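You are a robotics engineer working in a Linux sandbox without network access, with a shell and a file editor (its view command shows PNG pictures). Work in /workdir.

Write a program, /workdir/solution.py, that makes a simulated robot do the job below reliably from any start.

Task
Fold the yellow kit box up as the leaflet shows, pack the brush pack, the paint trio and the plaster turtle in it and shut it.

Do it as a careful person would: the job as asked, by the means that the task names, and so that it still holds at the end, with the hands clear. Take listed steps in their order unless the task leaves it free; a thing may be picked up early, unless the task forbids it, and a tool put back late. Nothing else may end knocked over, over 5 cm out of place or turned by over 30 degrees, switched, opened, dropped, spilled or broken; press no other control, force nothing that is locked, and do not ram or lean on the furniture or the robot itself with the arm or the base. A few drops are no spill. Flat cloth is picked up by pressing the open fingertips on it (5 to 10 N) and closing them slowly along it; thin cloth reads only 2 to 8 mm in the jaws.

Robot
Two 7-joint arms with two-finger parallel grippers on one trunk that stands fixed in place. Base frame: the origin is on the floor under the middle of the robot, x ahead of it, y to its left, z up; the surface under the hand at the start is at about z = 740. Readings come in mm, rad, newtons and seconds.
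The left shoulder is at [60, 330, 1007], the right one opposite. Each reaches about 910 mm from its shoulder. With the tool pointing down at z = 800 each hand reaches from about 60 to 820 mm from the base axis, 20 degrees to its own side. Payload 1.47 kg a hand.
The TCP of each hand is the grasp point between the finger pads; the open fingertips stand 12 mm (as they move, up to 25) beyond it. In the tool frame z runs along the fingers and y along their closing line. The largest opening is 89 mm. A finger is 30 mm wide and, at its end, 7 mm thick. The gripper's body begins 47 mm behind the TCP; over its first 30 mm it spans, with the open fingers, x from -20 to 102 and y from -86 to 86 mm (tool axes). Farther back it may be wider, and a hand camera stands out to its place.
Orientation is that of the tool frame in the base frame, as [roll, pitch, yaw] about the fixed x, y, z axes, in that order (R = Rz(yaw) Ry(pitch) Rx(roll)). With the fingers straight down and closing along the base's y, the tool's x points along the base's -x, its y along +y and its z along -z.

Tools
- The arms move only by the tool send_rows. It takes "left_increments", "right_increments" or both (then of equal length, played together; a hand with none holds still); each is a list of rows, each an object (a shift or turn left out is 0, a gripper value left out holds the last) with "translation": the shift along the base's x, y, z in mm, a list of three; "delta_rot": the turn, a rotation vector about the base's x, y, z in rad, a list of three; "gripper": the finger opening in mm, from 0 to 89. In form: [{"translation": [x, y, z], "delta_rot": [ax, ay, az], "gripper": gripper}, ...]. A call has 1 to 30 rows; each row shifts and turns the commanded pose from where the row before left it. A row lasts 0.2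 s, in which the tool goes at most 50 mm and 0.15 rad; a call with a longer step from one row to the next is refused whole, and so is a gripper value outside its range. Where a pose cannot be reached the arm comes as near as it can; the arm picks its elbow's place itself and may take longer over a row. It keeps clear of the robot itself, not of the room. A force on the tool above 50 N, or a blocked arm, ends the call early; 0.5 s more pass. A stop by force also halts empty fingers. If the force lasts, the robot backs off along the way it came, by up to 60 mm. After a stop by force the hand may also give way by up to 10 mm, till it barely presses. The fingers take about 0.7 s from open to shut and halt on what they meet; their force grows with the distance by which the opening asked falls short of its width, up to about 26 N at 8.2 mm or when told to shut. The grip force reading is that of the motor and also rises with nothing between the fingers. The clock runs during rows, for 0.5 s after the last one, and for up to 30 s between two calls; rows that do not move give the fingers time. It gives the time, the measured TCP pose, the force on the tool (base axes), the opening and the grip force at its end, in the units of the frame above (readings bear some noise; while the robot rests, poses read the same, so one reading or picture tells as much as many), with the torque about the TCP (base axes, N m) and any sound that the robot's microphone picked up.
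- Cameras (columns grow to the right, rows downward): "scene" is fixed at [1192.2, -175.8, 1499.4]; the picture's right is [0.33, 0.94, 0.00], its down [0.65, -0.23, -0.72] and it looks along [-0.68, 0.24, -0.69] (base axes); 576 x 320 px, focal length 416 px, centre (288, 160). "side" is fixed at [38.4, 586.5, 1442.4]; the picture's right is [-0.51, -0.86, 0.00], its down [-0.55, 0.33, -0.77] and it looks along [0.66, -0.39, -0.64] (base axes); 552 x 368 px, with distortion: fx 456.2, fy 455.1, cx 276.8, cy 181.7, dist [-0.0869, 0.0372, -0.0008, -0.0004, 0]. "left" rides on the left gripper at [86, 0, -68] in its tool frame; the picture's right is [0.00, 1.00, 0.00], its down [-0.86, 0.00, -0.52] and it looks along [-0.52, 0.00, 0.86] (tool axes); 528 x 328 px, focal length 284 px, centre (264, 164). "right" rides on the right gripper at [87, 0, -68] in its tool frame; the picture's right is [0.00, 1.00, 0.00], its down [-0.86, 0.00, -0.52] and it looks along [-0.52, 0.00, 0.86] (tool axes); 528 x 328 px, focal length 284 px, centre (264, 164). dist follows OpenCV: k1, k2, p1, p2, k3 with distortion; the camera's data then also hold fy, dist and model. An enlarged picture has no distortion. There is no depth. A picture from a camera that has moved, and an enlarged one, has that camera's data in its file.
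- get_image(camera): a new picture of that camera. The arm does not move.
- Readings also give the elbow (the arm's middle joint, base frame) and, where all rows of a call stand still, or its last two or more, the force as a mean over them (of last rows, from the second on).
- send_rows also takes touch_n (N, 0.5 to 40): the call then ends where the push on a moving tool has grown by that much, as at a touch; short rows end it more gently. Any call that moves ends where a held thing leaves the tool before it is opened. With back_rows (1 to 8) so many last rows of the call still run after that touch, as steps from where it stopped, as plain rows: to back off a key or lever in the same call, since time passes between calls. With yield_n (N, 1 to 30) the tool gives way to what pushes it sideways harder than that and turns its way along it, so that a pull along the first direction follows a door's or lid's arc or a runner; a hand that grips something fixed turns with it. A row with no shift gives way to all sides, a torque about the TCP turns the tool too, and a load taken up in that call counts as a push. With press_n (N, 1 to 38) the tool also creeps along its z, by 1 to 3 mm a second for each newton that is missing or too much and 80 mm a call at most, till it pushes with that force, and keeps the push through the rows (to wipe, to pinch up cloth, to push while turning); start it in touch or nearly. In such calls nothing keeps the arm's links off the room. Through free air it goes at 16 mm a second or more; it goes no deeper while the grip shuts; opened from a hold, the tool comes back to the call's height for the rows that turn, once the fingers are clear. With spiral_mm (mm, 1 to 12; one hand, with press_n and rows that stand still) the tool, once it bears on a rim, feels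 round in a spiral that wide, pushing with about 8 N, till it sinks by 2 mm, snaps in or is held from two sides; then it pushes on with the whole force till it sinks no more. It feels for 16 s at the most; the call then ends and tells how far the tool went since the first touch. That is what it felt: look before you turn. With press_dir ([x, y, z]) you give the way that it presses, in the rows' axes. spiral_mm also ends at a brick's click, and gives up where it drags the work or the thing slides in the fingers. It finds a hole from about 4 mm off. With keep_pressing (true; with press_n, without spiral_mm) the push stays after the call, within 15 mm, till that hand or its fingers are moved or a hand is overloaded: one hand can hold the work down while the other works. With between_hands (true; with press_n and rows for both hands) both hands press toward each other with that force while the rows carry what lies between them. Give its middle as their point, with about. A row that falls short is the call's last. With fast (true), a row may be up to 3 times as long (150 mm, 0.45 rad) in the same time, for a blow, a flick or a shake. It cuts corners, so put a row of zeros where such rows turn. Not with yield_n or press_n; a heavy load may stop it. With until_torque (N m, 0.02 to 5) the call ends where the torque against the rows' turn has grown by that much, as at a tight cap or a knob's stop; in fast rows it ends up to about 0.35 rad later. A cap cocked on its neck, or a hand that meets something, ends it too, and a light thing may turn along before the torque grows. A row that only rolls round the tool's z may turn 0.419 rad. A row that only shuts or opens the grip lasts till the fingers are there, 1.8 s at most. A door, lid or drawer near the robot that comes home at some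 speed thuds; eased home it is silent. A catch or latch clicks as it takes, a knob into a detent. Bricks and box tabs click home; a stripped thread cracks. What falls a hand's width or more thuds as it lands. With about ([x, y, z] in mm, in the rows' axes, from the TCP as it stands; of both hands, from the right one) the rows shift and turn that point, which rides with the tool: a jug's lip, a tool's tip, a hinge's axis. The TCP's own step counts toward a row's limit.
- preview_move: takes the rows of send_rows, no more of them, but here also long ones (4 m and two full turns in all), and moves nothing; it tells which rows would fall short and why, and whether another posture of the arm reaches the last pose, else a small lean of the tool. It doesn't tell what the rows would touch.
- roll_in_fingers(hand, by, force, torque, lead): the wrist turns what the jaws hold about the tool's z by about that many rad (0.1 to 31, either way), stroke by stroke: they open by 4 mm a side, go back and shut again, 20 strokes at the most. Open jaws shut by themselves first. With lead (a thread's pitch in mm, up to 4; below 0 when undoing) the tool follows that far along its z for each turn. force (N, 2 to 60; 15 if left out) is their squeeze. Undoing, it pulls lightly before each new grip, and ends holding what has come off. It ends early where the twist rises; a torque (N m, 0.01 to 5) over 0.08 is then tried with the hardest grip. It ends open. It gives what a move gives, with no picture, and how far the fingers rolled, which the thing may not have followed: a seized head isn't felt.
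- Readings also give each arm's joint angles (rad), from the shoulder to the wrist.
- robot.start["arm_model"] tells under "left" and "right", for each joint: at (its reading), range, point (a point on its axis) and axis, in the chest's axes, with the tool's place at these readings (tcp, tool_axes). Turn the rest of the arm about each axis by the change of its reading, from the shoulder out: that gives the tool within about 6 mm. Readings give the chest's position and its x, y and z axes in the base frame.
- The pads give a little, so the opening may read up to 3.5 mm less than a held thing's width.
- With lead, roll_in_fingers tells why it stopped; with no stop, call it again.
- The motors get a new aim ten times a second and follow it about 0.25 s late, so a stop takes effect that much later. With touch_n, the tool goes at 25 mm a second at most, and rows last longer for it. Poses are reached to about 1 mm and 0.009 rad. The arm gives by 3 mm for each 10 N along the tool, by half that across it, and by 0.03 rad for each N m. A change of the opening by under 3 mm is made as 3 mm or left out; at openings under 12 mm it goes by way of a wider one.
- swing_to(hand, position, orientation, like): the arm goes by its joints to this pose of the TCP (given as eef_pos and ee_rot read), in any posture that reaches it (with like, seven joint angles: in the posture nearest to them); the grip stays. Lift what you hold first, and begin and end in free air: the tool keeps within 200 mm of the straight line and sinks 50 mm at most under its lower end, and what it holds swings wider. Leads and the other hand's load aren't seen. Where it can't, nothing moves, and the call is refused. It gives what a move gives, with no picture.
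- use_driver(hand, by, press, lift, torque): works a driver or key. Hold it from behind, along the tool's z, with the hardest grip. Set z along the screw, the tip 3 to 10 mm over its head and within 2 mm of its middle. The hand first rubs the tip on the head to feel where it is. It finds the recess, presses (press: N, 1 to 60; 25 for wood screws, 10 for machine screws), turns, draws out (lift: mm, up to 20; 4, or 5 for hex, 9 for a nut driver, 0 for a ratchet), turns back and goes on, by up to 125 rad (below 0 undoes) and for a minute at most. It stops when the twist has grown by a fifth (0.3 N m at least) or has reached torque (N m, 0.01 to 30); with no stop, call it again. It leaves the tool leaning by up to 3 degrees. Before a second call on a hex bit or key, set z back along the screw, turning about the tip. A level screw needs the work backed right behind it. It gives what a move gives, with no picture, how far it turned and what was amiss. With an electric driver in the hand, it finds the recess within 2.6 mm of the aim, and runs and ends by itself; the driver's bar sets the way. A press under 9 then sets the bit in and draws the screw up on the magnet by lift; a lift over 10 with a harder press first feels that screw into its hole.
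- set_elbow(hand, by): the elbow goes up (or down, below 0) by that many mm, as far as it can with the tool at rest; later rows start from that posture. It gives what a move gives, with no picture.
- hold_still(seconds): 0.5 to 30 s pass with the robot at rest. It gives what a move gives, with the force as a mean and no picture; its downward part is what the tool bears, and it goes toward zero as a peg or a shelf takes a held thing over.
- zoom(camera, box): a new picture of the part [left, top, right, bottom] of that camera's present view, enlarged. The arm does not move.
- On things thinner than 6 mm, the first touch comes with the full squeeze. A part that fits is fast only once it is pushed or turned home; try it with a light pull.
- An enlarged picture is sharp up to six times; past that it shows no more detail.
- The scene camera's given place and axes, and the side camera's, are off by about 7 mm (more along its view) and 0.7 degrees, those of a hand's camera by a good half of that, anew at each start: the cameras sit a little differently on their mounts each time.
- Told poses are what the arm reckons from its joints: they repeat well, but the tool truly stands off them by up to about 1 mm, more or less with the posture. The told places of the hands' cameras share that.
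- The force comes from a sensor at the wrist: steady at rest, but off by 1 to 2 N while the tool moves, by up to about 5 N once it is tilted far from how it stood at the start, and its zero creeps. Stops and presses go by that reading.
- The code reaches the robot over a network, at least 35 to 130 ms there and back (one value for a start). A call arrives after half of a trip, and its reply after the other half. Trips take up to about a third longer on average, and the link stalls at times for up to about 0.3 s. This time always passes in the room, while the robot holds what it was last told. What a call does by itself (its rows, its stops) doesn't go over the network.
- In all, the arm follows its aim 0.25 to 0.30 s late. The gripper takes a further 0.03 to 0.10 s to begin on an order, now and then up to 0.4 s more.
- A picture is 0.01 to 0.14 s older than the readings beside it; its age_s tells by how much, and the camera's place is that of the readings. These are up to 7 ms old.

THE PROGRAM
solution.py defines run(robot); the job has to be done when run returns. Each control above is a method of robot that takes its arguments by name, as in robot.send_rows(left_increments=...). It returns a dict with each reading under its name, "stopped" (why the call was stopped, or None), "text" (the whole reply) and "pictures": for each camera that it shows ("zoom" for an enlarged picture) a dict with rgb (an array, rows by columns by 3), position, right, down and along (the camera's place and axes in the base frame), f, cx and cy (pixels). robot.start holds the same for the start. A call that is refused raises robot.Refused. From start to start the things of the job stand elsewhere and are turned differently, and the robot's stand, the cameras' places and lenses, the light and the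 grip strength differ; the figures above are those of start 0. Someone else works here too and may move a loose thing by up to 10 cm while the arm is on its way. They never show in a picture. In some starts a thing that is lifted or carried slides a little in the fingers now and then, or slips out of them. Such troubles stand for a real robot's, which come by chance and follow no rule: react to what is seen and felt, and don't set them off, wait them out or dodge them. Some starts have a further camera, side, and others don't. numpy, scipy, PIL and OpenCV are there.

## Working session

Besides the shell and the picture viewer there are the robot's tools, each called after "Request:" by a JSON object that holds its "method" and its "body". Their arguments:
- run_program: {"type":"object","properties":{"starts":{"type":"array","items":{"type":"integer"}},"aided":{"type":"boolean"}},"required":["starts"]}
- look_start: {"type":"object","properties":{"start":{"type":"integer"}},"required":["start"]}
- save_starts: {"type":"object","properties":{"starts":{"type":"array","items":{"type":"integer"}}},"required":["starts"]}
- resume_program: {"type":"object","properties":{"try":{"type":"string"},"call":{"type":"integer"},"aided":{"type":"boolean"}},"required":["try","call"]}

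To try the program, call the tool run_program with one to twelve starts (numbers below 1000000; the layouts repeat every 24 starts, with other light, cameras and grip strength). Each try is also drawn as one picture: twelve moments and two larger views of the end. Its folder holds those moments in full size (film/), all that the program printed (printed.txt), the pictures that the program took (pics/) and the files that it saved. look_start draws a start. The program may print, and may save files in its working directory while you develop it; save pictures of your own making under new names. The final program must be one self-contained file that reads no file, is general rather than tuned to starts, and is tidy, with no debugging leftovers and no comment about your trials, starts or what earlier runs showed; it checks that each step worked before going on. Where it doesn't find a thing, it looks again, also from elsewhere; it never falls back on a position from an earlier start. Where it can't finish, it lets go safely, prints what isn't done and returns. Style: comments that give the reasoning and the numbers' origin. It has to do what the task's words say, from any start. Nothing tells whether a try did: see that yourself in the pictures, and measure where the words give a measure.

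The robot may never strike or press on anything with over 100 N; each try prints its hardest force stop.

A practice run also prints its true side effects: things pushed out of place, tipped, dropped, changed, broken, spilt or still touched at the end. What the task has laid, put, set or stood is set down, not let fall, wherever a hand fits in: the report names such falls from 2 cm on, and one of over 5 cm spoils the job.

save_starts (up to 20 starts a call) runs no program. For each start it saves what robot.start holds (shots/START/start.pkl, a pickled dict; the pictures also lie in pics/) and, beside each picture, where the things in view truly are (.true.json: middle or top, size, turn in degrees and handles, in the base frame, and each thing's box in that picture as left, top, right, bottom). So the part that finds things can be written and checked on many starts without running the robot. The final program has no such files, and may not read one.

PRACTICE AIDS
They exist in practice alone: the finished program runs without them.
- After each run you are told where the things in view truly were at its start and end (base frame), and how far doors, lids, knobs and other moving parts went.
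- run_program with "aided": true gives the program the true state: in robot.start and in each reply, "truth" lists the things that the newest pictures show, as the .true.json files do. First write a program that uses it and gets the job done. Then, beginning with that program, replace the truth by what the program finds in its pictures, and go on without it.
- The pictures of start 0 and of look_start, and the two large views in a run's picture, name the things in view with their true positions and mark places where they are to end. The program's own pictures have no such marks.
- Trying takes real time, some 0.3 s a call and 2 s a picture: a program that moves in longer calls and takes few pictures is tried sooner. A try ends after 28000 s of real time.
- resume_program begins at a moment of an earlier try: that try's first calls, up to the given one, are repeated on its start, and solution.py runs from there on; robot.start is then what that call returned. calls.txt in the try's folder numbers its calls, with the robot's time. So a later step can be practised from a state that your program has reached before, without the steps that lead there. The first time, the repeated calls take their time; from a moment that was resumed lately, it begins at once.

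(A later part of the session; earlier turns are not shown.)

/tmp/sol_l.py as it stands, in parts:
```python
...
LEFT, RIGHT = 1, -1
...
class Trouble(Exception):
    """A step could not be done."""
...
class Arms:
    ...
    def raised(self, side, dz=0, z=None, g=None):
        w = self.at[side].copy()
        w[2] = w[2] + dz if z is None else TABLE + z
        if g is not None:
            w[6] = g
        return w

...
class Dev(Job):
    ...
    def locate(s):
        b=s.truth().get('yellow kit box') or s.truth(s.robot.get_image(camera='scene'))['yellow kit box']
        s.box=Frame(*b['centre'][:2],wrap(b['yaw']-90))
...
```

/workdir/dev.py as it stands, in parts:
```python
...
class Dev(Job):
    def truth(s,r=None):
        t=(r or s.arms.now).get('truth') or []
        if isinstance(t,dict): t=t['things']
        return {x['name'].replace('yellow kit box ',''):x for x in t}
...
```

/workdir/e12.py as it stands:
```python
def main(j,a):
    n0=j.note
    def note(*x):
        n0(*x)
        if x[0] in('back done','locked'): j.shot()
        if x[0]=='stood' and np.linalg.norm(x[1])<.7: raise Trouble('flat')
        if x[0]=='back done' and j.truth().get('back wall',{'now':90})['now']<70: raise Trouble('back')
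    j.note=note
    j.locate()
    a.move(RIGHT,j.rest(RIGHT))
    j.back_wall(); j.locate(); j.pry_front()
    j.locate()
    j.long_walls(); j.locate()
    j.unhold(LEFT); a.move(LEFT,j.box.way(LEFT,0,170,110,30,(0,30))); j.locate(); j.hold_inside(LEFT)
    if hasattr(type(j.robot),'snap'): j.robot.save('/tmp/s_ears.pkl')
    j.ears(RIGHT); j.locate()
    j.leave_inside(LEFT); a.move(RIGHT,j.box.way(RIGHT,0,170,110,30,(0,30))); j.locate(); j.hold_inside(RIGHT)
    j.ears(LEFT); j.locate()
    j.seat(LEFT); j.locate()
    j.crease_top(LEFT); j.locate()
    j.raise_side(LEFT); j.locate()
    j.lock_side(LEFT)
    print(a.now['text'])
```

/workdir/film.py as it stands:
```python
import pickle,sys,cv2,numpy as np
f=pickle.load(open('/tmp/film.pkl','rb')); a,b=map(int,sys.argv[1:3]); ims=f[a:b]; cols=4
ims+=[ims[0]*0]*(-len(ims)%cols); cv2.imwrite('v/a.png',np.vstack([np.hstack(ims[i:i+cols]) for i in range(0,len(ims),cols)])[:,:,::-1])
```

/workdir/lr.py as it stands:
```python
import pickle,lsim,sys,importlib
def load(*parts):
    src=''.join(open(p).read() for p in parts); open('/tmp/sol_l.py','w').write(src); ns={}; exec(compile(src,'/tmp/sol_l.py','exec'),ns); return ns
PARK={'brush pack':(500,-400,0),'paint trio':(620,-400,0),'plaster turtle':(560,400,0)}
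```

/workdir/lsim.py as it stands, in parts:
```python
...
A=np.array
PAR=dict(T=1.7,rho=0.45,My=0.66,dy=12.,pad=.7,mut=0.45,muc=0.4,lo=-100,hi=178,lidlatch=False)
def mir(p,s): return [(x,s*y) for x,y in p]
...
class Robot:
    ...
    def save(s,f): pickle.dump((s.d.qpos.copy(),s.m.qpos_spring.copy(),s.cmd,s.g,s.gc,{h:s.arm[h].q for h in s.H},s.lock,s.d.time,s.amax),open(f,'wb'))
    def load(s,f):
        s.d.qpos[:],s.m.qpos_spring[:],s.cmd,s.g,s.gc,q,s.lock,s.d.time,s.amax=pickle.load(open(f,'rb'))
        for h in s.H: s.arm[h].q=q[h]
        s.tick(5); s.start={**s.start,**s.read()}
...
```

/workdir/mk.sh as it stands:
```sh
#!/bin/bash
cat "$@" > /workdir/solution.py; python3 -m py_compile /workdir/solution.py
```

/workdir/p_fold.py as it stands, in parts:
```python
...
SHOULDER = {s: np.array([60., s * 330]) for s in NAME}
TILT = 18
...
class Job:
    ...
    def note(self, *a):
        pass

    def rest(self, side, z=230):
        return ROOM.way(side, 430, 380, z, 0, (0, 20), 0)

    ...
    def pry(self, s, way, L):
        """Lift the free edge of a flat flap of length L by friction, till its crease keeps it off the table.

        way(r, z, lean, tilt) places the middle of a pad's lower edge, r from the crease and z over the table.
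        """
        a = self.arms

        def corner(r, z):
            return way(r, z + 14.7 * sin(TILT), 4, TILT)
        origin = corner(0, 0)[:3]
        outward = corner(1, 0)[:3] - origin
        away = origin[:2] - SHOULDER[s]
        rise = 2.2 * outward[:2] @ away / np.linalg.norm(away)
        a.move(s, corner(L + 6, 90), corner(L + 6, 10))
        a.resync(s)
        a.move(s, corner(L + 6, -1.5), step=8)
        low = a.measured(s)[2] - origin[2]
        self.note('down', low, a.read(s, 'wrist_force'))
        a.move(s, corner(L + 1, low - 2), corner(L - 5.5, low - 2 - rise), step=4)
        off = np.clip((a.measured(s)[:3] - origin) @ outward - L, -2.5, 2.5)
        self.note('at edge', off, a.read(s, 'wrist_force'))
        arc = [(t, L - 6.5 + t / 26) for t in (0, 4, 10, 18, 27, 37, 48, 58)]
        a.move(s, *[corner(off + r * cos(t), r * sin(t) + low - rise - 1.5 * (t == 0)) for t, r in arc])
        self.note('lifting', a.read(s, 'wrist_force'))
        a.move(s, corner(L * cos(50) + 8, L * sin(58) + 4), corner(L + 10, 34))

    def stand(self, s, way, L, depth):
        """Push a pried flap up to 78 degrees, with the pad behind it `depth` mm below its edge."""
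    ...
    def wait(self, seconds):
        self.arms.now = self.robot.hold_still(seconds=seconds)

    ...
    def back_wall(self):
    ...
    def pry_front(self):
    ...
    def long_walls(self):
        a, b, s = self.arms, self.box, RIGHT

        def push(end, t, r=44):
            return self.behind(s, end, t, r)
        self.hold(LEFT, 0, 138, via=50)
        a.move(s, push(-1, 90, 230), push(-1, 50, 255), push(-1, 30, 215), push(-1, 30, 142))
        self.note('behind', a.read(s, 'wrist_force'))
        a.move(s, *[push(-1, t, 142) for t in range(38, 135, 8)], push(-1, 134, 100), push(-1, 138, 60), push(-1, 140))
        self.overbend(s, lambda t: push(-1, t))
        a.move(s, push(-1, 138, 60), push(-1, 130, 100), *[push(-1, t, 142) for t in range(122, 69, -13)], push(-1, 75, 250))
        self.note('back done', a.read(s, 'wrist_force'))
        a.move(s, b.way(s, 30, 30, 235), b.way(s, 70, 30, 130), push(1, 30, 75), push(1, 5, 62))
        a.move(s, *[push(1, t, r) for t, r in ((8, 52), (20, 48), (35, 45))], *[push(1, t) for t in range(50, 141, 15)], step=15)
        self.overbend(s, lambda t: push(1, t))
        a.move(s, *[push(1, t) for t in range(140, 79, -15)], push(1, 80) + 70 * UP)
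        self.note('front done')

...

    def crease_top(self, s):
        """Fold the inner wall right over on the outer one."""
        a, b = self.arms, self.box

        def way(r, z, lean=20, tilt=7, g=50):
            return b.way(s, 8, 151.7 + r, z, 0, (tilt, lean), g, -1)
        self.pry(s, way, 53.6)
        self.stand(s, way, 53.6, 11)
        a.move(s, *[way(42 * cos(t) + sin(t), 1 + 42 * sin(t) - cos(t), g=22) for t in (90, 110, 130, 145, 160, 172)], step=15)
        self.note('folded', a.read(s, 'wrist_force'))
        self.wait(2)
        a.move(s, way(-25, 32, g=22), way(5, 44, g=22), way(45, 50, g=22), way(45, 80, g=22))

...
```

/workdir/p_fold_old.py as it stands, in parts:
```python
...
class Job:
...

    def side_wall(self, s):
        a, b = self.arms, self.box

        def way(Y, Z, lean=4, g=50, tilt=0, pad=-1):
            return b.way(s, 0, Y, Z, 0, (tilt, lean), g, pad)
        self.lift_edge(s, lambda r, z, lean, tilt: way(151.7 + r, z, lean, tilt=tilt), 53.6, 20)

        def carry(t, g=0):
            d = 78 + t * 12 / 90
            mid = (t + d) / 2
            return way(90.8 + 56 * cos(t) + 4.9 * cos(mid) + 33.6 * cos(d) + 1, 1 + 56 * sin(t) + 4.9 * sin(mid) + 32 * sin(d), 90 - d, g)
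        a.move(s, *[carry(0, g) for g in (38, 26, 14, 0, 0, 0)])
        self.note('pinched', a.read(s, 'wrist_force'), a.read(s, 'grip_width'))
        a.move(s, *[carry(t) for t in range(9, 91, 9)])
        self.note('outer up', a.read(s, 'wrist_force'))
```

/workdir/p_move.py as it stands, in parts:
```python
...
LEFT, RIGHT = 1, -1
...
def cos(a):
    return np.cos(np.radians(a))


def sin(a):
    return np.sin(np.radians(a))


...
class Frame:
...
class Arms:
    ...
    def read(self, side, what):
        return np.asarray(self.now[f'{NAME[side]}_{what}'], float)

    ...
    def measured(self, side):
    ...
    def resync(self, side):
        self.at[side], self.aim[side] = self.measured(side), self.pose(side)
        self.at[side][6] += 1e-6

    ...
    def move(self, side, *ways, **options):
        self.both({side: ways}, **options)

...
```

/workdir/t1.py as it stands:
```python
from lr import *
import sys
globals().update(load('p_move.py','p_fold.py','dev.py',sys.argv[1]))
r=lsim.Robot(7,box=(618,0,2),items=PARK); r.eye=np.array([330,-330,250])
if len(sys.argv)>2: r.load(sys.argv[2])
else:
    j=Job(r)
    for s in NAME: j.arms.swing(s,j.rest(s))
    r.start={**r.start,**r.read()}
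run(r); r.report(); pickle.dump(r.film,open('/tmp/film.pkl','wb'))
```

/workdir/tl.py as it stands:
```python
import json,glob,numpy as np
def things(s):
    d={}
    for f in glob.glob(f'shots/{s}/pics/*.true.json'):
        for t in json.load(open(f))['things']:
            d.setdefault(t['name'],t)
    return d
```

Request:
{"method": "resume_program", "body": {"try": "035_start17", "call": 115, "aided": true}}

```text
start 17: the program ran to its end; ended at 247 s after 14 calls; force stops 0; side effects: kit box is still touched; kit box right inner is still touched; picture: runs/037_start17/film.png
truly, at the start (base frame, mm): yellow kit box middle [646.0, -32.0, 741.0], turned 113.0 degrees; brush pack middle [734.0, -356.0, 748.0], turned -97.0 degrees; yellow kit box inside top [643.0, -33.0, 742.0], turned 113.0 degrees; paint trio middle [621.0, -321.0, 749.0], turned 135.0 degrees; plaster turtle middle [585.0, 272.0, 749.0], turned 16.0 degrees; yellow kit box right inner wall middle [577.0, 133.0, 741.0], turned to 0.0 degrees (shut 90.0, open 0.0); yellow kit box left lid wing middle [539.0, -189.0, 741.0], turned to 0.0 degrees (shut 90.0, open 0.0); yellow kit box tuck flap middle [430.0, -123.0, 741.0], turned to -0.0 degrees (shut 90.0, open 0.0); yellow kit box right back ear middle [531.0, 40.0, 741.0], turned to 0.0 degrees (shut 90.0, open 0.0); yellow kit box right lid wing middle [459.0, 1.0, 741.0], turned to 0.0 degrees (shut 90.0, open 0.0); yellow kit box right wall top middle [588.0, 106.0, 741.0], turned to 0.0 degrees (shut 90.0, open 0.0); yellow kit box lid middle [500.0, -94.0, 741.0], turned to -0.0 degrees (shut 90.0, open 0.0); yellow kit box right outer wall middle [600.0, 78.0, 741.0], turned to -0.0 degrees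 (shut 90.0, open 0.0); yellow kit box left back ear middle [618.0, -164.0, 741.0], turned to 0.0 degrees (shut 90.0, open 0.0); yellow kit box back wall middle [573.0, -63.0, 741.0], turned to -0.0 degrees (shut 90.0, open 0.0); yellow kit box right front ear middle [675.0, 101.0, 741.0], turned to -0.0 degrees (shut 90.0, open 0.0)
truly, at the end (base frame, mm): yellow kit box middle [498.0, 8.0, 741.0], turned 88.0 degrees; brush pack middle [734.0, -356.0, 748.0], turned -97.0 degrees; yellow kit box inside top [494.0, 8.0, 742.0], turned 88.0 degrees; paint trio middle [621.0, -321.0, 749.0], turned 135.0 degrees; plaster turtle middle [585.0, 272.0, 749.0], turned 16.0 degrees; yellow kit box right wall top middle [501.0, 97.0, 799.0], turned to 40.3 degrees (shut 90.0, open 0.0); yellow kit box right inner wall middle [501.0, 87.0, 775.0], turned to 120.1 degrees (shut 90.0, open 0.0); yellow kit box right outer wall middle [501.0, 99.0, 769.0], turned to 89.7 degrees (shut 90.0, open 0.0); yellow kit box right back ear middle [467.0, 98.0, 771.0], turned to 89.4 degrees (shut 90.0, open 0.0); yellow kit box left back ear middle [461.0, -80.0, 771.0], turned to 88.9 degrees (shut 90.0, open 0.0); yellow kit box left outer wall middle [494.0, -111.0, 741.0], turned to 0.1 degrees (shut 90.0, open 0.0); yellow kit box right front ear middle [580.0, 116.0, 744.0], turned to -0.3 degrees (shut 90.0, open 0.0); yellow kit box back wall middle [442.0, 10.0, 769.0], turned to 81.1 degrees (shut 90.0, open 0.0); yellow kit box left front ear middle [572.0, -106.0, 744.0], turned to -0.3 degrees (shut 90.0, open 0.0); yellow kit box front wall middle [577.0, 5.0, 744.0], turned to 6.0 degrees (shut 90.0, open 0.0); yellow kit box left wall top middle [493.0, -141.0, 741.0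], turned to 0.1 degrees (shut 90.0, open 0.0)
truly, parts that move: yellow kit box right inner wall turns from 90 (shut) to 0 (open) degrees: 0 at the start, 0 to 155.8 on the way, 120.1 at the end; yellow kit box left lid wing turns from 90 (shut) to 0 (open) degrees: 0 at the start, -1.4 to 0 on the way, -1.3 at the end; yellow kit box tuck flap turns from 90 (shut) to 0 (open) degrees: -0 at the start, -0 to -0 on the way, -0 at the end; yellow kit box right back ear turns from 90 (shut) to 0 (open) degrees: 0 at the start, 0 to 95.4 on the way, 89.4 at the end; yellow kit box right lid wing turns from 90 (shut) to 0 (open) degrees: 0 at the start, 0 to 0.7 on the way, 0.7 at the end; yellow kit box right wall top turns from 90 (shut) to 0 (open) degrees: 0 at the start, -0.3 to 55 on the way, 40.3 at the end; yellow kit box lid turns from 90 (shut) to 0 (open) degrees: -0 at the start, -0 to 1 on the way, 1 at the end; yellow kit box right outer wall turns from 90 (shut) to 0 (open) degrees: -0 at the start, -0.2 to 90.5 on the way, 89.7 at the end
234 down [511.5  95.5 789. ] [ 1.2 -2.7  2.3] 6.0 27.9 None [] | LBe=89 RBe=90 F=6 B=81 RO=90 RT=52 RI=128 box=497,8,0,-2,0
234 down [511.5  95.5 789. ] [-1.5 -2.1  6.9] 6.0 27.6 None [] | LBe=89 RBe=90 F=6 B=81 RO=90 RT=53 RI=127 box=497,8,0,-2,0
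236 down [511.5  95.5 788.9] [-3.6 -0.9 10.2] 6.0 27.7 None [] | LBe=89 RBe=90 F=6 B=81 RO=90 RT=53 RI=126 box=497,8,0,-2,0
236 down [511.6  95.5 788.9] [-5.   1.2 15.4] 6.0 28.2 None [] | LBe=89 RBe=90 F=6 B=81 RO=90 RT=53 RI=126 box=497,8,0,-2,0
238 down [511.7  95.5 788.8] [-9.1  3.4 22.3] 6.0 27.5 None [] | LBe=89 RBe=90 F=6 B=81 RO=90 RT=54 RI=126 box=498,8,0,-2,0
238 down [511.8  95.4 788.8] [-10.9   3.7  25.6] 6.0 27.6 None [] | LBe=89 RBe=90 F=6 B=81 RO=90 RT=54 RI=126 box=498,8,0,-2,0
239 down [512.   95.4 788.7] [-12.5   4.8  30.3] 6.0 28.3 None [] | LBe=89 RBe=90 F=6 B=81 RO=90 RT=54 RI=125 box=498,8,0,-2,0
240 down [512.1  95.3 788.7] [-14.7   5.9  34.2] 6.0 27.9 None [] | LBe=89 RBe=90 F=6 B=81 RO=90 RT=55 RI=125 box=498,8,0,-2,0
241 up [512.3  95.3 788.6] [-11.4   4.2  29.1] 6.0 28.0 None [] | LBe=89 RBe=90 F=6 B=81 RO=90 RT=55 RI=125 box=498,8,0,-2,0
242 up [512.4  95.2 788.6] [-9.2  3.3 23.1] 6.0 27.8 None [] | LBe=89 RBe=90 F=6 B=81 RO=90 RT=55 RI=125 box=498,8,0,-2,0
243 up [512.4  95.3 788.6] [-7.1  2.1 21.1] 6.0 28.3 None [] | LBe=89 RBe=90 F=6 B=81 RO=90 RT=55 RI=125 box=498,8,0,-2,0
244 up [512.5  95.3 788.5] [-3.1  0.  13.2] 6.0 28.0 None [] | LBe=89 RBe=90 F=6 B=81 RO=90 RT=55 RI=125 box=498,8,0,-2,0
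246 open [512.5  95.2 788.3] [ 0.2 -0.5 -0.1] 30.0 0.1 None [] | LBe=89 RBe=89 F=6 B=81 RO=90 RT=40 RI=120 box=498,8,0,-2,0
247 open [512.6  95.1 788.5] [-0.3 -0.5  0. ] 30.0 0.2 None [] | LBe=89 RBe=89 F=6 B=81 RO=90 RT=40 RI=120 box=498,8,0,-2,0
```

```bash
cd /workdir && grep -n -A3 " down " runs/033_start17/printed.txt | cut -c1-150; sed -n 40,62p runs/035_start17/calls.txt | tr '\n' ';'
```

```text
2:39 down 0.6314066868887949 [-0.1 -1.7  4.4] |  box=621,-2,0,2,0
3-41 at edge -0.5236080096253488 [-7.   0.   3.3] |  box=621,-2,0,2,0
4-43 lifting [-5.3 -1.9  3.7] | Tk=56 box=622,-1,0,2,0
5-47 stood [-1.7  0.  -0.3] | Tk=77 box=622,-1,0,2,0
--
17:89 down 1.2552733759231387 [-0.1 -0.5  3.4] | B=79 box=508,2,0,0,0
18-90 at edge -2.127825514199003 [ 3.9 -0.4  3.4] | B=79 box=508,2,0,0,0
19-92 lifting [ 4.9 -0.5  3.1] | F=54 B=79 box=508,2,0,0,0
20-100 hold [-2.5 -1.1 28.7] [-0.3  0.3 -0.1] | F=22 B=78 RT=2 box=505,4,0,0,0
--
39:179 down 0.995319289949748 [-1.1 -0.1  4.1] | LFe=87 RFe=87 LBe=88 RBe=88 F=76 B=73 box=503,7,0,1,0
40-180 at edge -0.9080231831078223 [-0.2  5.6  3.3] | LFe=87 RFe=87 LBe=88 RBe=88 F=76 B=73 box=503,7,0,1,0
41-182 lifting [-2.1  4.9  5.8] | LFe=87 RFe=87 LBe=88 RBe=88 F=76 B=73 RT=8 RI=48 box=503,6,0,1,0
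42-187 stood [0.1 0.7 0.2] | LFe=87 RFe=87 LBe=88 RBe=88 F=76 B=73 RO=8 RT=12 RI=52 box=503,6,0,1,0
--
68:240 down 1.2067434444272749 [-2.9 -0.6  5.4] | LFe=87 RFe=87 RBe=86 F=76 B=73 RO=40 RT=15 RI=97 box=500,4,0,0,0
69-241 at edge -0.7515534155426238 [ 0.  -6.5  2.1] | LFe=87 RFe=87 RBe=86 F=76 B=73 RO=40 RT=15 RI=97 box=500,4,0,0,0
70-243 lifting [-0.9 -5.   4.7] | LFe=87 RFe=87 RBe=86 F=76 B=73 LT=10 LI=46 RO=40 RT=15 RI=97 box=500,4,0,0,0
71-247 stood [-0.3 -1.   0.1] | LFe=87 RFe=87 LBe=88 RBe=86 F=76 LO=10 LT=13 LI=52 RO=40 RT=15 RI=97 box=500,4,0,0,0
40 70.8 s send_rows;41 72.5 s send_rows;42 73.5 s send_rows;43 74.9 s send_rows;44 77.9 s send_rows;45 79.0 s send_rows;46 81.0 s send_rows;47 82.2 s send_rows;48 83.3 s send_rows;49 84.7 s send_rows;50 85.7 s send_rows;51 87.1 s send_rows;52 90.7 s send_rows;53 94.5 s send_rows;54 95.5 s send_rows;55 96.3 s send_rows;56 101.8 s hold_still;57 104.8 s send_rows;58 104.8 s get_image;59 104.9 s zoom;60 108.5 s send_rows;61 111.1 s send_rows;62 112.9 s send_rows;
```

```bash
cd /workdir && cat > e14.py <<'E'
def main(j,a):
    s=RIGHT
    j.box=b=Frame(509,1,1)
    way=lambda r, z, lean, tilt: b.way(s, 52 + r, 9, z, 90, (lean, tilt), 50, 1)
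    L=55
    def corner(r, z): return way(r, z + 14.7 * sin(TILT), 4, TILT)
    origin = corner(0, 0)[:3]; outward = corner(1, 0)[:3] - origin
    away = origin[:2] - SHOULDER[s]; rise = 2.2 * outward[:2] @ away / np.linalg.norm(away)
    def N(n):
        m=a.measured(s)[:3]-origin; t=j.truth(); fw=t.get('front wall',{})
        print(n,'r,z=',np.array([m@outward,m[2]]),'F',a.read(s,'wrist_force'),'g',a.read(s,'grip_width'),fw.get('now'),fw.get('centre'),t['yellow kit box']['centre'],t['yellow kit box']['yaw'],t['yellow kit box']['tilt'])
    a.move(s, corner(L + 6, 90), corner(L + 6, 10)); N('above')
    a.resync(s)
    a.move(s, corner(L + 6, -1.5), step=8); N('down')
    low = a.measured(s)[2] - origin[2]
    a.move(s, corner(L + 1, low - 2), corner(L - 5.5, low - 2 - rise), step=4); N('edge')
    off = np.clip((a.measured(s)[:3] - origin) @ outward - L, -2.5, 2.5)
    for t in (0,2,4,7,10,14,18,22,27,37,48,58):
        r=L - 6.5 + t / 26
        a.move(s,corner(off + r * cos(t), r * sin(t) + low - rise - 1.5 * (t == 0))); N(t)
E
./mk.sh p_move.py p_fold.py dev.py e14.py
```

```text
(no output)
```

Request:
{"method": "resume_program", "body": {"try": "035_start17", "call": 40, "aided": true}}

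```text
start 17: the program ran to its end; ended at 84 s after 15 calls; force stops 0; side effects: kit box front is still touched; kit box is still touched; picture: runs/038_start17/film.png
truly, at the start (base frame, mm): yellow kit box middle [646.0, -32.0, 741.0], turned 113.0 degrees; brush pack middle [734.0, -356.0, 748.0], turned -97.0 degrees; yellow kit box inside top [643.0, -33.0, 742.0], turned 113.0 degrees; paint trio middle [621.0, -321.0, 749.0], turned 135.0 degrees; plaster turtle middle [585.0, 272.0, 749.0], turned 16.0 degrees; yellow kit box right inner wall middle [577.0, 133.0, 741.0], turned to 0.0 degrees (shut 90.0, open 0.0); yellow kit box left lid wing middle [539.0, -189.0, 741.0], turned to 0.0 degrees (shut 90.0, open 0.0); yellow kit box tuck flap middle [430.0, -123.0, 741.0], turned to -0.0 degrees (shut 90.0, open 0.0); yellow kit box right back ear middle [531.0, 40.0, 741.0], turned to 0.0 degrees (shut 90.0, open 0.0); yellow kit box right lid wing middle [459.0, 1.0, 741.0], turned to 0.0 degrees (shut 90.0, open 0.0); yellow kit box right wall top middle [588.0, 106.0, 741.0], turned to 0.0 degrees (shut 90.0, open 0.0); yellow kit box lid middle [500.0, -94.0, 741.0], turned to -0.0 degrees (shut 90.0, open 0.0); yellow kit box right outer wall middle [600.0, 78.0, 741.0], turned to -0.0 degrees (shut 90.0, open 0.0); yellow kit box left back ear middle [618.0, -164.0, 741.0], turned to 0.0 degrees (shut 90.0, open 0.0); yellow kit box back wall middle [573.0, -63.0, 741.0], turned to -0.0 degrees (shut 90.0, open 0.0); yellow kit box right front ear middle [675.0, 101.0, 741.0], turned to -0.0 degrees (shut 90.0, open 0.0)
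truly, at the end (base frame, mm): yellow kit box middle [508.0, 1.0, 741.0], turned 90.0 degrees; brush pack middle [734.0, -356.0, 748.0], turned -97.0 degrees; yellow kit box inside top [504.0, 1.0, 742.0], turned 90.0 degrees; paint trio middle [621.0, -321.0, 749.0], turned 135.0 degrees; plaster turtle middle [585.0, 272.0, 749.0], turned 16.0 degrees; yellow kit box front wall middle [576.0, 1.0, 763.0], turned to 53.7 degrees (shut 90.0, open 0.0); yellow kit box right outer wall middle [508.0, 120.0, 741.0], turned to 0.2 degrees (shut 90.0, open 0.0); yellow kit box right front ear middle [575.0, 112.0, 762.0], turned to 0.6 degrees (shut 90.0, open 0.0); yellow kit box back wall middle [434.0, 1.0, 759.0], turned to 39.8 degrees (shut 90.0, open 0.0); yellow kit box right back ear middle [436.0, 112.0, 758.0], turned to 0.3 degrees (shut 90.0, open 0.0); yellow kit box right wall top middle [508.0, 150.0, 741.0], turned to 1.2 degrees (shut 90.0, open 0.0); yellow kit box left front ear middle [576.0, -110.0, 762.0], turned to 0.2 degrees (shut 90.0, open 0.0); yellow kit box right inner wall middle [508.0, 180.0, 742.0], turned to 0.0 degrees (shut 90.0, open 0.0); yellow kit box left outer wall middle [508.0, -118.0, 741.0], turned to 0.1 degrees (shut 90.0, open 0.0); yellow kit box lid middle [374.0, 1.0, 810.0], turned to 0.4 degrees (shut 90.0, open 0.0); yellow kit box right lid wing middle [373.0, 104.0, 811.0], turned to 0.8 degrees (shut 90.0, open 0.0)
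truly, parts that move: yellow kit box right inner wall turns from 90 (shut) to 0 (open) degrees: 0 at the start, 0 to 0 on the way, 0 at the end; yellow kit box left lid wing turns from 90 (shut) to 0 (open) degrees: 0 at the start, 0 to 0.2 on the way, 0.2 at the end; yellow kit box tuck flap turns from 90 (shut) to 0 (open) degrees: -0 at the start, -13.2 to 77.6 on the way, 15.8 at the end; yellow kit box right back ear turns from 90 (shut) to 0 (open) degrees: 0 at the start, 0 to 0.3 on the way, 0.3 at the end; yellow kit box right lid wing turns from 90 (shut) to 0 (open) degrees: 0 at the start, 0 to 0.8 on the way, 0.8 at the end; yellow kit box right wall top turns from 90 (shut) to 0 (open) degrees: 0 at the start, 0 to 2.9 on the way, 1.2 at the end; yellow kit box lid turns from 90 (shut) to 0 (open) degrees: -0 at the start, -0 to 7.3 on the way, 0.4 at the end; yellow kit box right outer wall turns from 90 (shut) to 0 (open) degrees: -0 at the start, -0.2 to 0.2 on the way, 0.2 at the end
above r,z= [60.8 10.1] F [ 0.1 -0.5 -0.5] g 48.8 0.8 [588.0, 2.0, 741.0] [509.0, 1.0, 741.0] 91.0 0
down r,z= [62.4  0.9] F [-0.6 -1.3  2.7] g 48.8 0.8 [588.0, 2.0, 741.0] [509.0, 1.0, 741.0] 91.0 0
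edge r,z= [55.   1.2] F [6.3 0.5 2.1] g 50.0 0.7 [588.0, 2.0, 741.0] [509.0, 1.0, 741.0] 91.0 0
0 r,z= [54.6  1.2] F [8.5 0.8 0.1] g 50.4 0.7 [588.0, 2.0, 741.0] [509.0, 1.0, 741.0] 91.0 0
2 r,z= [54.4  4.4] F [ 8.7  0.9 -0.4] g 50.4 3.9 [588.0, 2.0, 743.0] [509.0, 1.0, 741.0] 90.0 0
4 r,z= [54.2  4.8] F [ 8.4  1.4 -0.4] g 50.4 4.4 [588.0, 1.0, 743.0] [508.0, 1.0, 741.0] 90.0 0
7 r,z= [53.7  7.5] F [ 7.9  1.4 -0.3] g 50.0 7.1 [588.0, 1.0, 744.0] [508.0, 1.0, 741.0] 90.0 0
10 r,z= [53.4  9.8] F [ 7.9  0.5 -0.4] g 50.0 9.5 [587.0, 1.0, 746.0] [508.0, 1.0, 741.0] 90.0 0
14 r,z= [52.4 13.4] F [ 7.4  0.8 -0.2] g 50.0 13.2 [587.0, 1.0, 747.0] [508.0, 1.0, 741.0] 90.0 0
18 r,z= [51.6 16.1] F [ 7.3  0.6 -0.4] g 50.0 16.3 [587.0, 1.0, 749.0] [508.0, 1.0, 741.0] 90.0 0
22 r,z= [50.7 19.2] F [ 7.1  0.7 -0.1] g 50.0 19.7 [586.0, 1.0, 750.0] [508.0, 1.0, 741.0] 90.0 0
27 r,z= [48.6 23.8] F [ 6.5  0.4 -0.1] g 50.0 24.7 [585.0, 1.0, 753.0] [508.0, 1.0, 741.0] 90.0 0
37 r,z= [44.4 31.6] F [6.3 0.6 0.9] g 50.0 33.8 [583.0, 1.0, 756.0] [508.0, 1.0, 741.0] 90.0 0
48 r,z= [38.2 39.4] F [5.5 0.1 1.9] g 49.6 43.8 [580.0, 1.0, 760.0] [508.0, 1.0, 741.0] 90.0 0
58 r,z= [31.  45.6] F [5.1 0.1 3.2] g 49.6 53.7 [576.0, 1.0, 763.0] [508.0, 1.0, 741.0] 90.0 0
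```

```bash
cd /workdir && python3 - <<'E'
s=open('p_fold.py').read()
i=s.index("    def crease_top(self, s):")
s=s[:i]+'''    def side_wall(self, s):
        a, b = self.arms, self.box

        def way(Y, Z, lean, g, tilt=5):
            return b.way(s, 8, Y, Z, 0, (tilt, lean), g, -1)

        def flap(r, z, lean, tilt=5):
            return way(151.7 + r, z, lean, 50, tilt)

        def carry(t, g=0):
            # The outer wall stands t degrees over the table, the inner one d.
            d = 76 + 14 * t / 90
            mid = t + (d - t) / 5
            return way(91.8 + 56 * cos(t) + 4.9 * cos(mid) + 29 * cos(d), 56 * sin(t) + 4.9 * sin(mid) + 29 * sin(d), 90 - d, g)
        self.pry(s, flap, 53.6)
        self.stand(s, flap, 53.6, 22)
        a.move(s, *[carry(4, g) for g in (35, 20, 5, 0, 0, 0)])
        self.note('pinched', a.read(s, 'wrist_force'), a.read(s, 'grip_width'))
        a.move(s, *[carry(t) for t in range(10, 91, 10)])
        self.note('outer up', a.read(s, 'wrist_force'))
        a.move(s, *[carry(90, g) for g in (15, 30, 45, 60)], way(91.8, 80, 12, 75), way(91.8, 71, 22, 85))
        self.note('open', a.read(s, 'wrist_force'))

        def over(t, r=14):
            return way(90.8 - r * sin(t) - 2 * cos(t), 57 + r * cos(t) + 2 * sin(t), 22, 85)
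        for t in (15, 30, 45, 60, 75, 90, 105, 120):
            a.move(s, over(t))
            self.note('over', t, a.read(s, 'wrist_force'))
        self.wait(2)
        a.move(s, over(90, 18), over(45, 20), way(100, 76, 30, 85), way(135, 62, 35, 85), way(148, 40, 35, 85), way(135, 22, 35, 85))
        self.note('behind', a.read(s, 'wrist_force'))
        a.move(s, *[way(90.8 + 44 * cos(t) + sin(t), 1 + 44 * sin(t) - cos(t), 35, 85) for t in (40, 60, 75, 90)], step=15)
        self.note('upright', a.read(s, 'wrist_force'))
        a.move(s, way(91.8, 46, 35, 65), way(91.8, 46, 35, 45), step=15)
        self.note('narrow', a.read(s, 'wrist_force'))
        a.move(s, way(91.8, 44, 20, 40), way(91.8, 38, 5, 34), way(91.8, 28, 0, 26), step=8)
        self.note('rolled', a.read(s, 'wrist_force'))
        a.move(s, *[way(91.8, 24, 0, g) for g in (20, 13)], step=8)
        self.note('13', a.read(s, 'wrist_force'), a.read(s, 'grip_width'))
        a.move(s, way(91.8, 24, 0, 7), way(91.8, 24, 0, 7), way(91.8, 24, 0, 7))
        self.note('locked', a.read(s, 'wrist_force'), a.read(s, 'grip_width'), a.now['text'].count('click'))
        a.move(s, *[b.way(s, 8, 88.3, 24, 0, (5, 0), g) for g in (14, 22, 22)])
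        self.note('opened', a.read(s, 'wrist_force'))
        a.move(s, a.raised(s, z=85))
        self.note('left')


'''
s=s.replace("push(-1, 90, 230), push(-1, 50, 255), push(-1, 30, 215), push(-1, 30, 142))","push(-1, 90, 240), push(-1, 55, 265), push(-1, 35, 250), push(-1, 30, 225))")
s=s.replace("a.move(s, *[push(-1, t, 142) for t in range(38, 135, 8)],","a.move(s, *[push(-1, t, 188) for t in range(36, 85, 8)], *[push(-1, t, 142) for t in range(94, 135, 8)],")
s=s.replace("for t in (0, 4, 10, 18, 27, 37, 48, 58)]","for t in (0, 0, 2, 4, 6, 9, 12, 15, 19, 24, 30, 38, 48, 58)]")
open('p_fold.py','w').write(s)
s=open('e12.py').read()
i=s.index("    j.crease_top")
s=s[:i]+"    if hasattr(type(j.robot),'snap'): j.robot.save('/tmp/s_side.pkl')\n    j.side_wall(LEFT)\n"
s=s.replace("    j.note=note","        if x[0]=='lifting' and np.linalg.norm(x[1][:2])<2 and not hasattr(type(j.robot),'snap'): raise Trouble('pry')\n    j.note=note")
open('e12.py','w').write(s)
E
python3 t1.py e12.py | cut -c1-170
```

```text
13 hold [-3.4  2.  30.6] [ 0.6 -0.9 -1.6] |  box=618,-0,0,2,0.1
17 down 0.5750421967350121 [-1.1 -1.   5.6] |  box=618,-1,0,2,0.1
18 at edge -0.021735018468113765 [-11.6   0.6   5.8] |  box=619,-0,0,2,0.1
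22 lifting [ 0.1  0.3 -0.2] | Tk=23 box=620,1,0,3,0.1
25 stood [-1.6  0.3  0.6] | Tk=76 box=620,1,0,3,0.1
27 pinched [6.1 0.8 1.1] 1.4670184361622778 | Tk=78 box=620,0,0,3,0.1
34 hold [-2.1  3.2 27.2] [ 0.4 -1.1 -1.7] | B=4 Lid=5 Tk=69 box=509,-3,-0,-0,0.1
34 pulled [-2.3 -0.9  0.3] | B=4 Lid=5 Tk=69 box=509,-3,-0,-0,0.1
37 taut [-4.5  0.7 -3.2] | B=99 Lid=8 Tk=-14 box=510,-3,0,0,0.1
39 let go [ 0.1 -0.2 -0.2] | B=40 Tk=34 box=510,-4,-0,0,0.1
44 hold [-3.3  3.2 31.4] [ 0.5 -0.5 -1.6] | B=38 Tk=34 box=509,-2,-0,0,0.1
48 down 0.7390776496014269 [-2.  -1.1  6.4] | B=39 Tk=34 box=509,-3,-0,0,0.0
49 at edge -0.9216417313438114 [ 5.7 -0.3  5.6] | B=39 Tk=33 box=509,-3,-0,0,0.1
53 lifting [0. 0. 0.] | F=16 B=40 Tk=33 box=508,-3,0,-0,0.1
61 hold [-2.4  3.8 28.7] [ 0.5 -0.8 -1.7] | F=14 B=40 Tk=33 box=507,-2,-0,-0,0.1
64 behind [ 0.1 -0.1 -0.1] | F=14 B=39 Tk=33 box=507,-2,-0,-0,0.0
ERR ['main:485', 'long_walls:370', 'overbend:299', 'move:148', 'both:152'] Trouble('a move was cut short (force above 50 N (right))')
t=69 calls=41 pics=0 maxF=58 minarm=(np.float64(36.03699874296976), 'fing', 'fing', 12) hits= {}
```

```bash
cd /workdir && sed -i 's/muc=0.4,/muc=0.27,/; s/pad=.7,/pad=.9,/' lsim.py && python3 t1.py e12.py | cut -c1-170 | tail -52
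```

```text
13 hold [-3.4  2.  30.6] [ 0.6 -0.9 -1.6] |  box=618,-0,0,2,0.1
17 down 0.5750421967350121 [-1.1 -1.   5.6] |  box=618,-1,0,2,0.1
18 at edge -0.01848362084903954 [-11.6   0.6   5.8] |  box=619,-0,0,2,0.1
22 lifting [ 0.1  0.3 -0.2] | Tk=30 box=620,1,-0,3,0.1
25 stood [-1.8  0.2  1.2] | Tk=76 box=620,1,0,3,0.1
27 pinched [-0.1  0.5 -1.4] 1.458459423447854 | Tk=78 box=620,0,0,3,0.1
34 hold [-1.7  2.8 28.7] [ 0.4 -1.1 -1.7] | B=4 Lid=5 Tk=70 box=510,-3,-0,-0,0.1
34 pulled [-3.3 -1.5  0.5] | B=4 Lid=5 Tk=70 box=510,-3,-0,-0,0.1
37 taut [-5.5 -0.3 -0.5] | B=97 Lid=11 Tk=-15 box=510,-4,0,0,0.1
39 let go [ 0.1 -0.2 -0.2] | B=39 Lid=2 Tk=34 box=510,-4,0,0,0.1
44 hold [-3.2  2.9 31.2] [ 0.5 -0.5 -1.7] | B=37 Lid=2 Tk=33 box=509,-2,-0,0,0.0
48 down 0.7390776496015405 [-2.  -1.1  6.4] | B=38 Lid=2 Tk=33 box=509,-3,-0,0,0.0
49 at edge -0.9565401467125412 [ 5.6 -0.3  5.6] | B=38 Lid=2 Tk=32 box=509,-3,-0,0,0.1
53 lifting [ 5.8 -0.3  4.6] | F=55 B=39 Lid=2 Tk=32 box=508,-3,0,-0,0.1
61 hold [-2.4  3.6 27.2] [ 0.5 -0.8 -1.7] | F=23 B=39 Lid=2 Tk=32 box=507,-2,-0,-0,0.0
64 behind [ 0.1 -0.1 -0.1] | F=22 B=38 Lid=2 Tk=32 box=507,-2,-0,-0,0.1
ERR ['main:485', 'long_walls:370', 'overbend:299', 'move:148', 'both:152'] Trouble('a move was cut short (force above 50 N (right))')
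t=69 calls=41 pics=0 maxF=57 minarm=(np.float64(36.03699874296137), 'fing', 'fing', 12) hits= {}
```

```bash
cd /workdir && cat > e15.py <<'E'
def main(j,a):
    j.locate()
    a.move(RIGHT,j.rest(RIGHT))
    j.back_wall(); j.locate(); j.pry_front()
    j.locate()
    j.robot.save('/tmp/s_long.pkl'); j.robot.film=[]; j.robot.eye=np.array([0,-520,120]); j.robot.at=[-50,0,110]; j.robot.auto=3
    j.long_walls()
E
python3 t1.py e15.py | cut -c1-170 | tail -3; python3 - <<'E'
import pickle; print(len(pickle.load(open('/tmp/film.pkl','rb'))))
E
python3 film.py -16 100
```

```text
64 behind [ 0.1 -0.1 -0.1] | F=22 B=38 Lid=2 Tk=32 box=507,-2,-0,-0,0.1
ERR ['main:478', 'long_walls:370', 'overbend:299', 'move:148', 'both:152'] Trouble('a move was cut short (force above 50 N (right))')
t=69 calls=41 pics=0 maxF=57 minarm=(np.float64(36.03699874296137), 'fing', 'fing', 12) hits= {}
13
```

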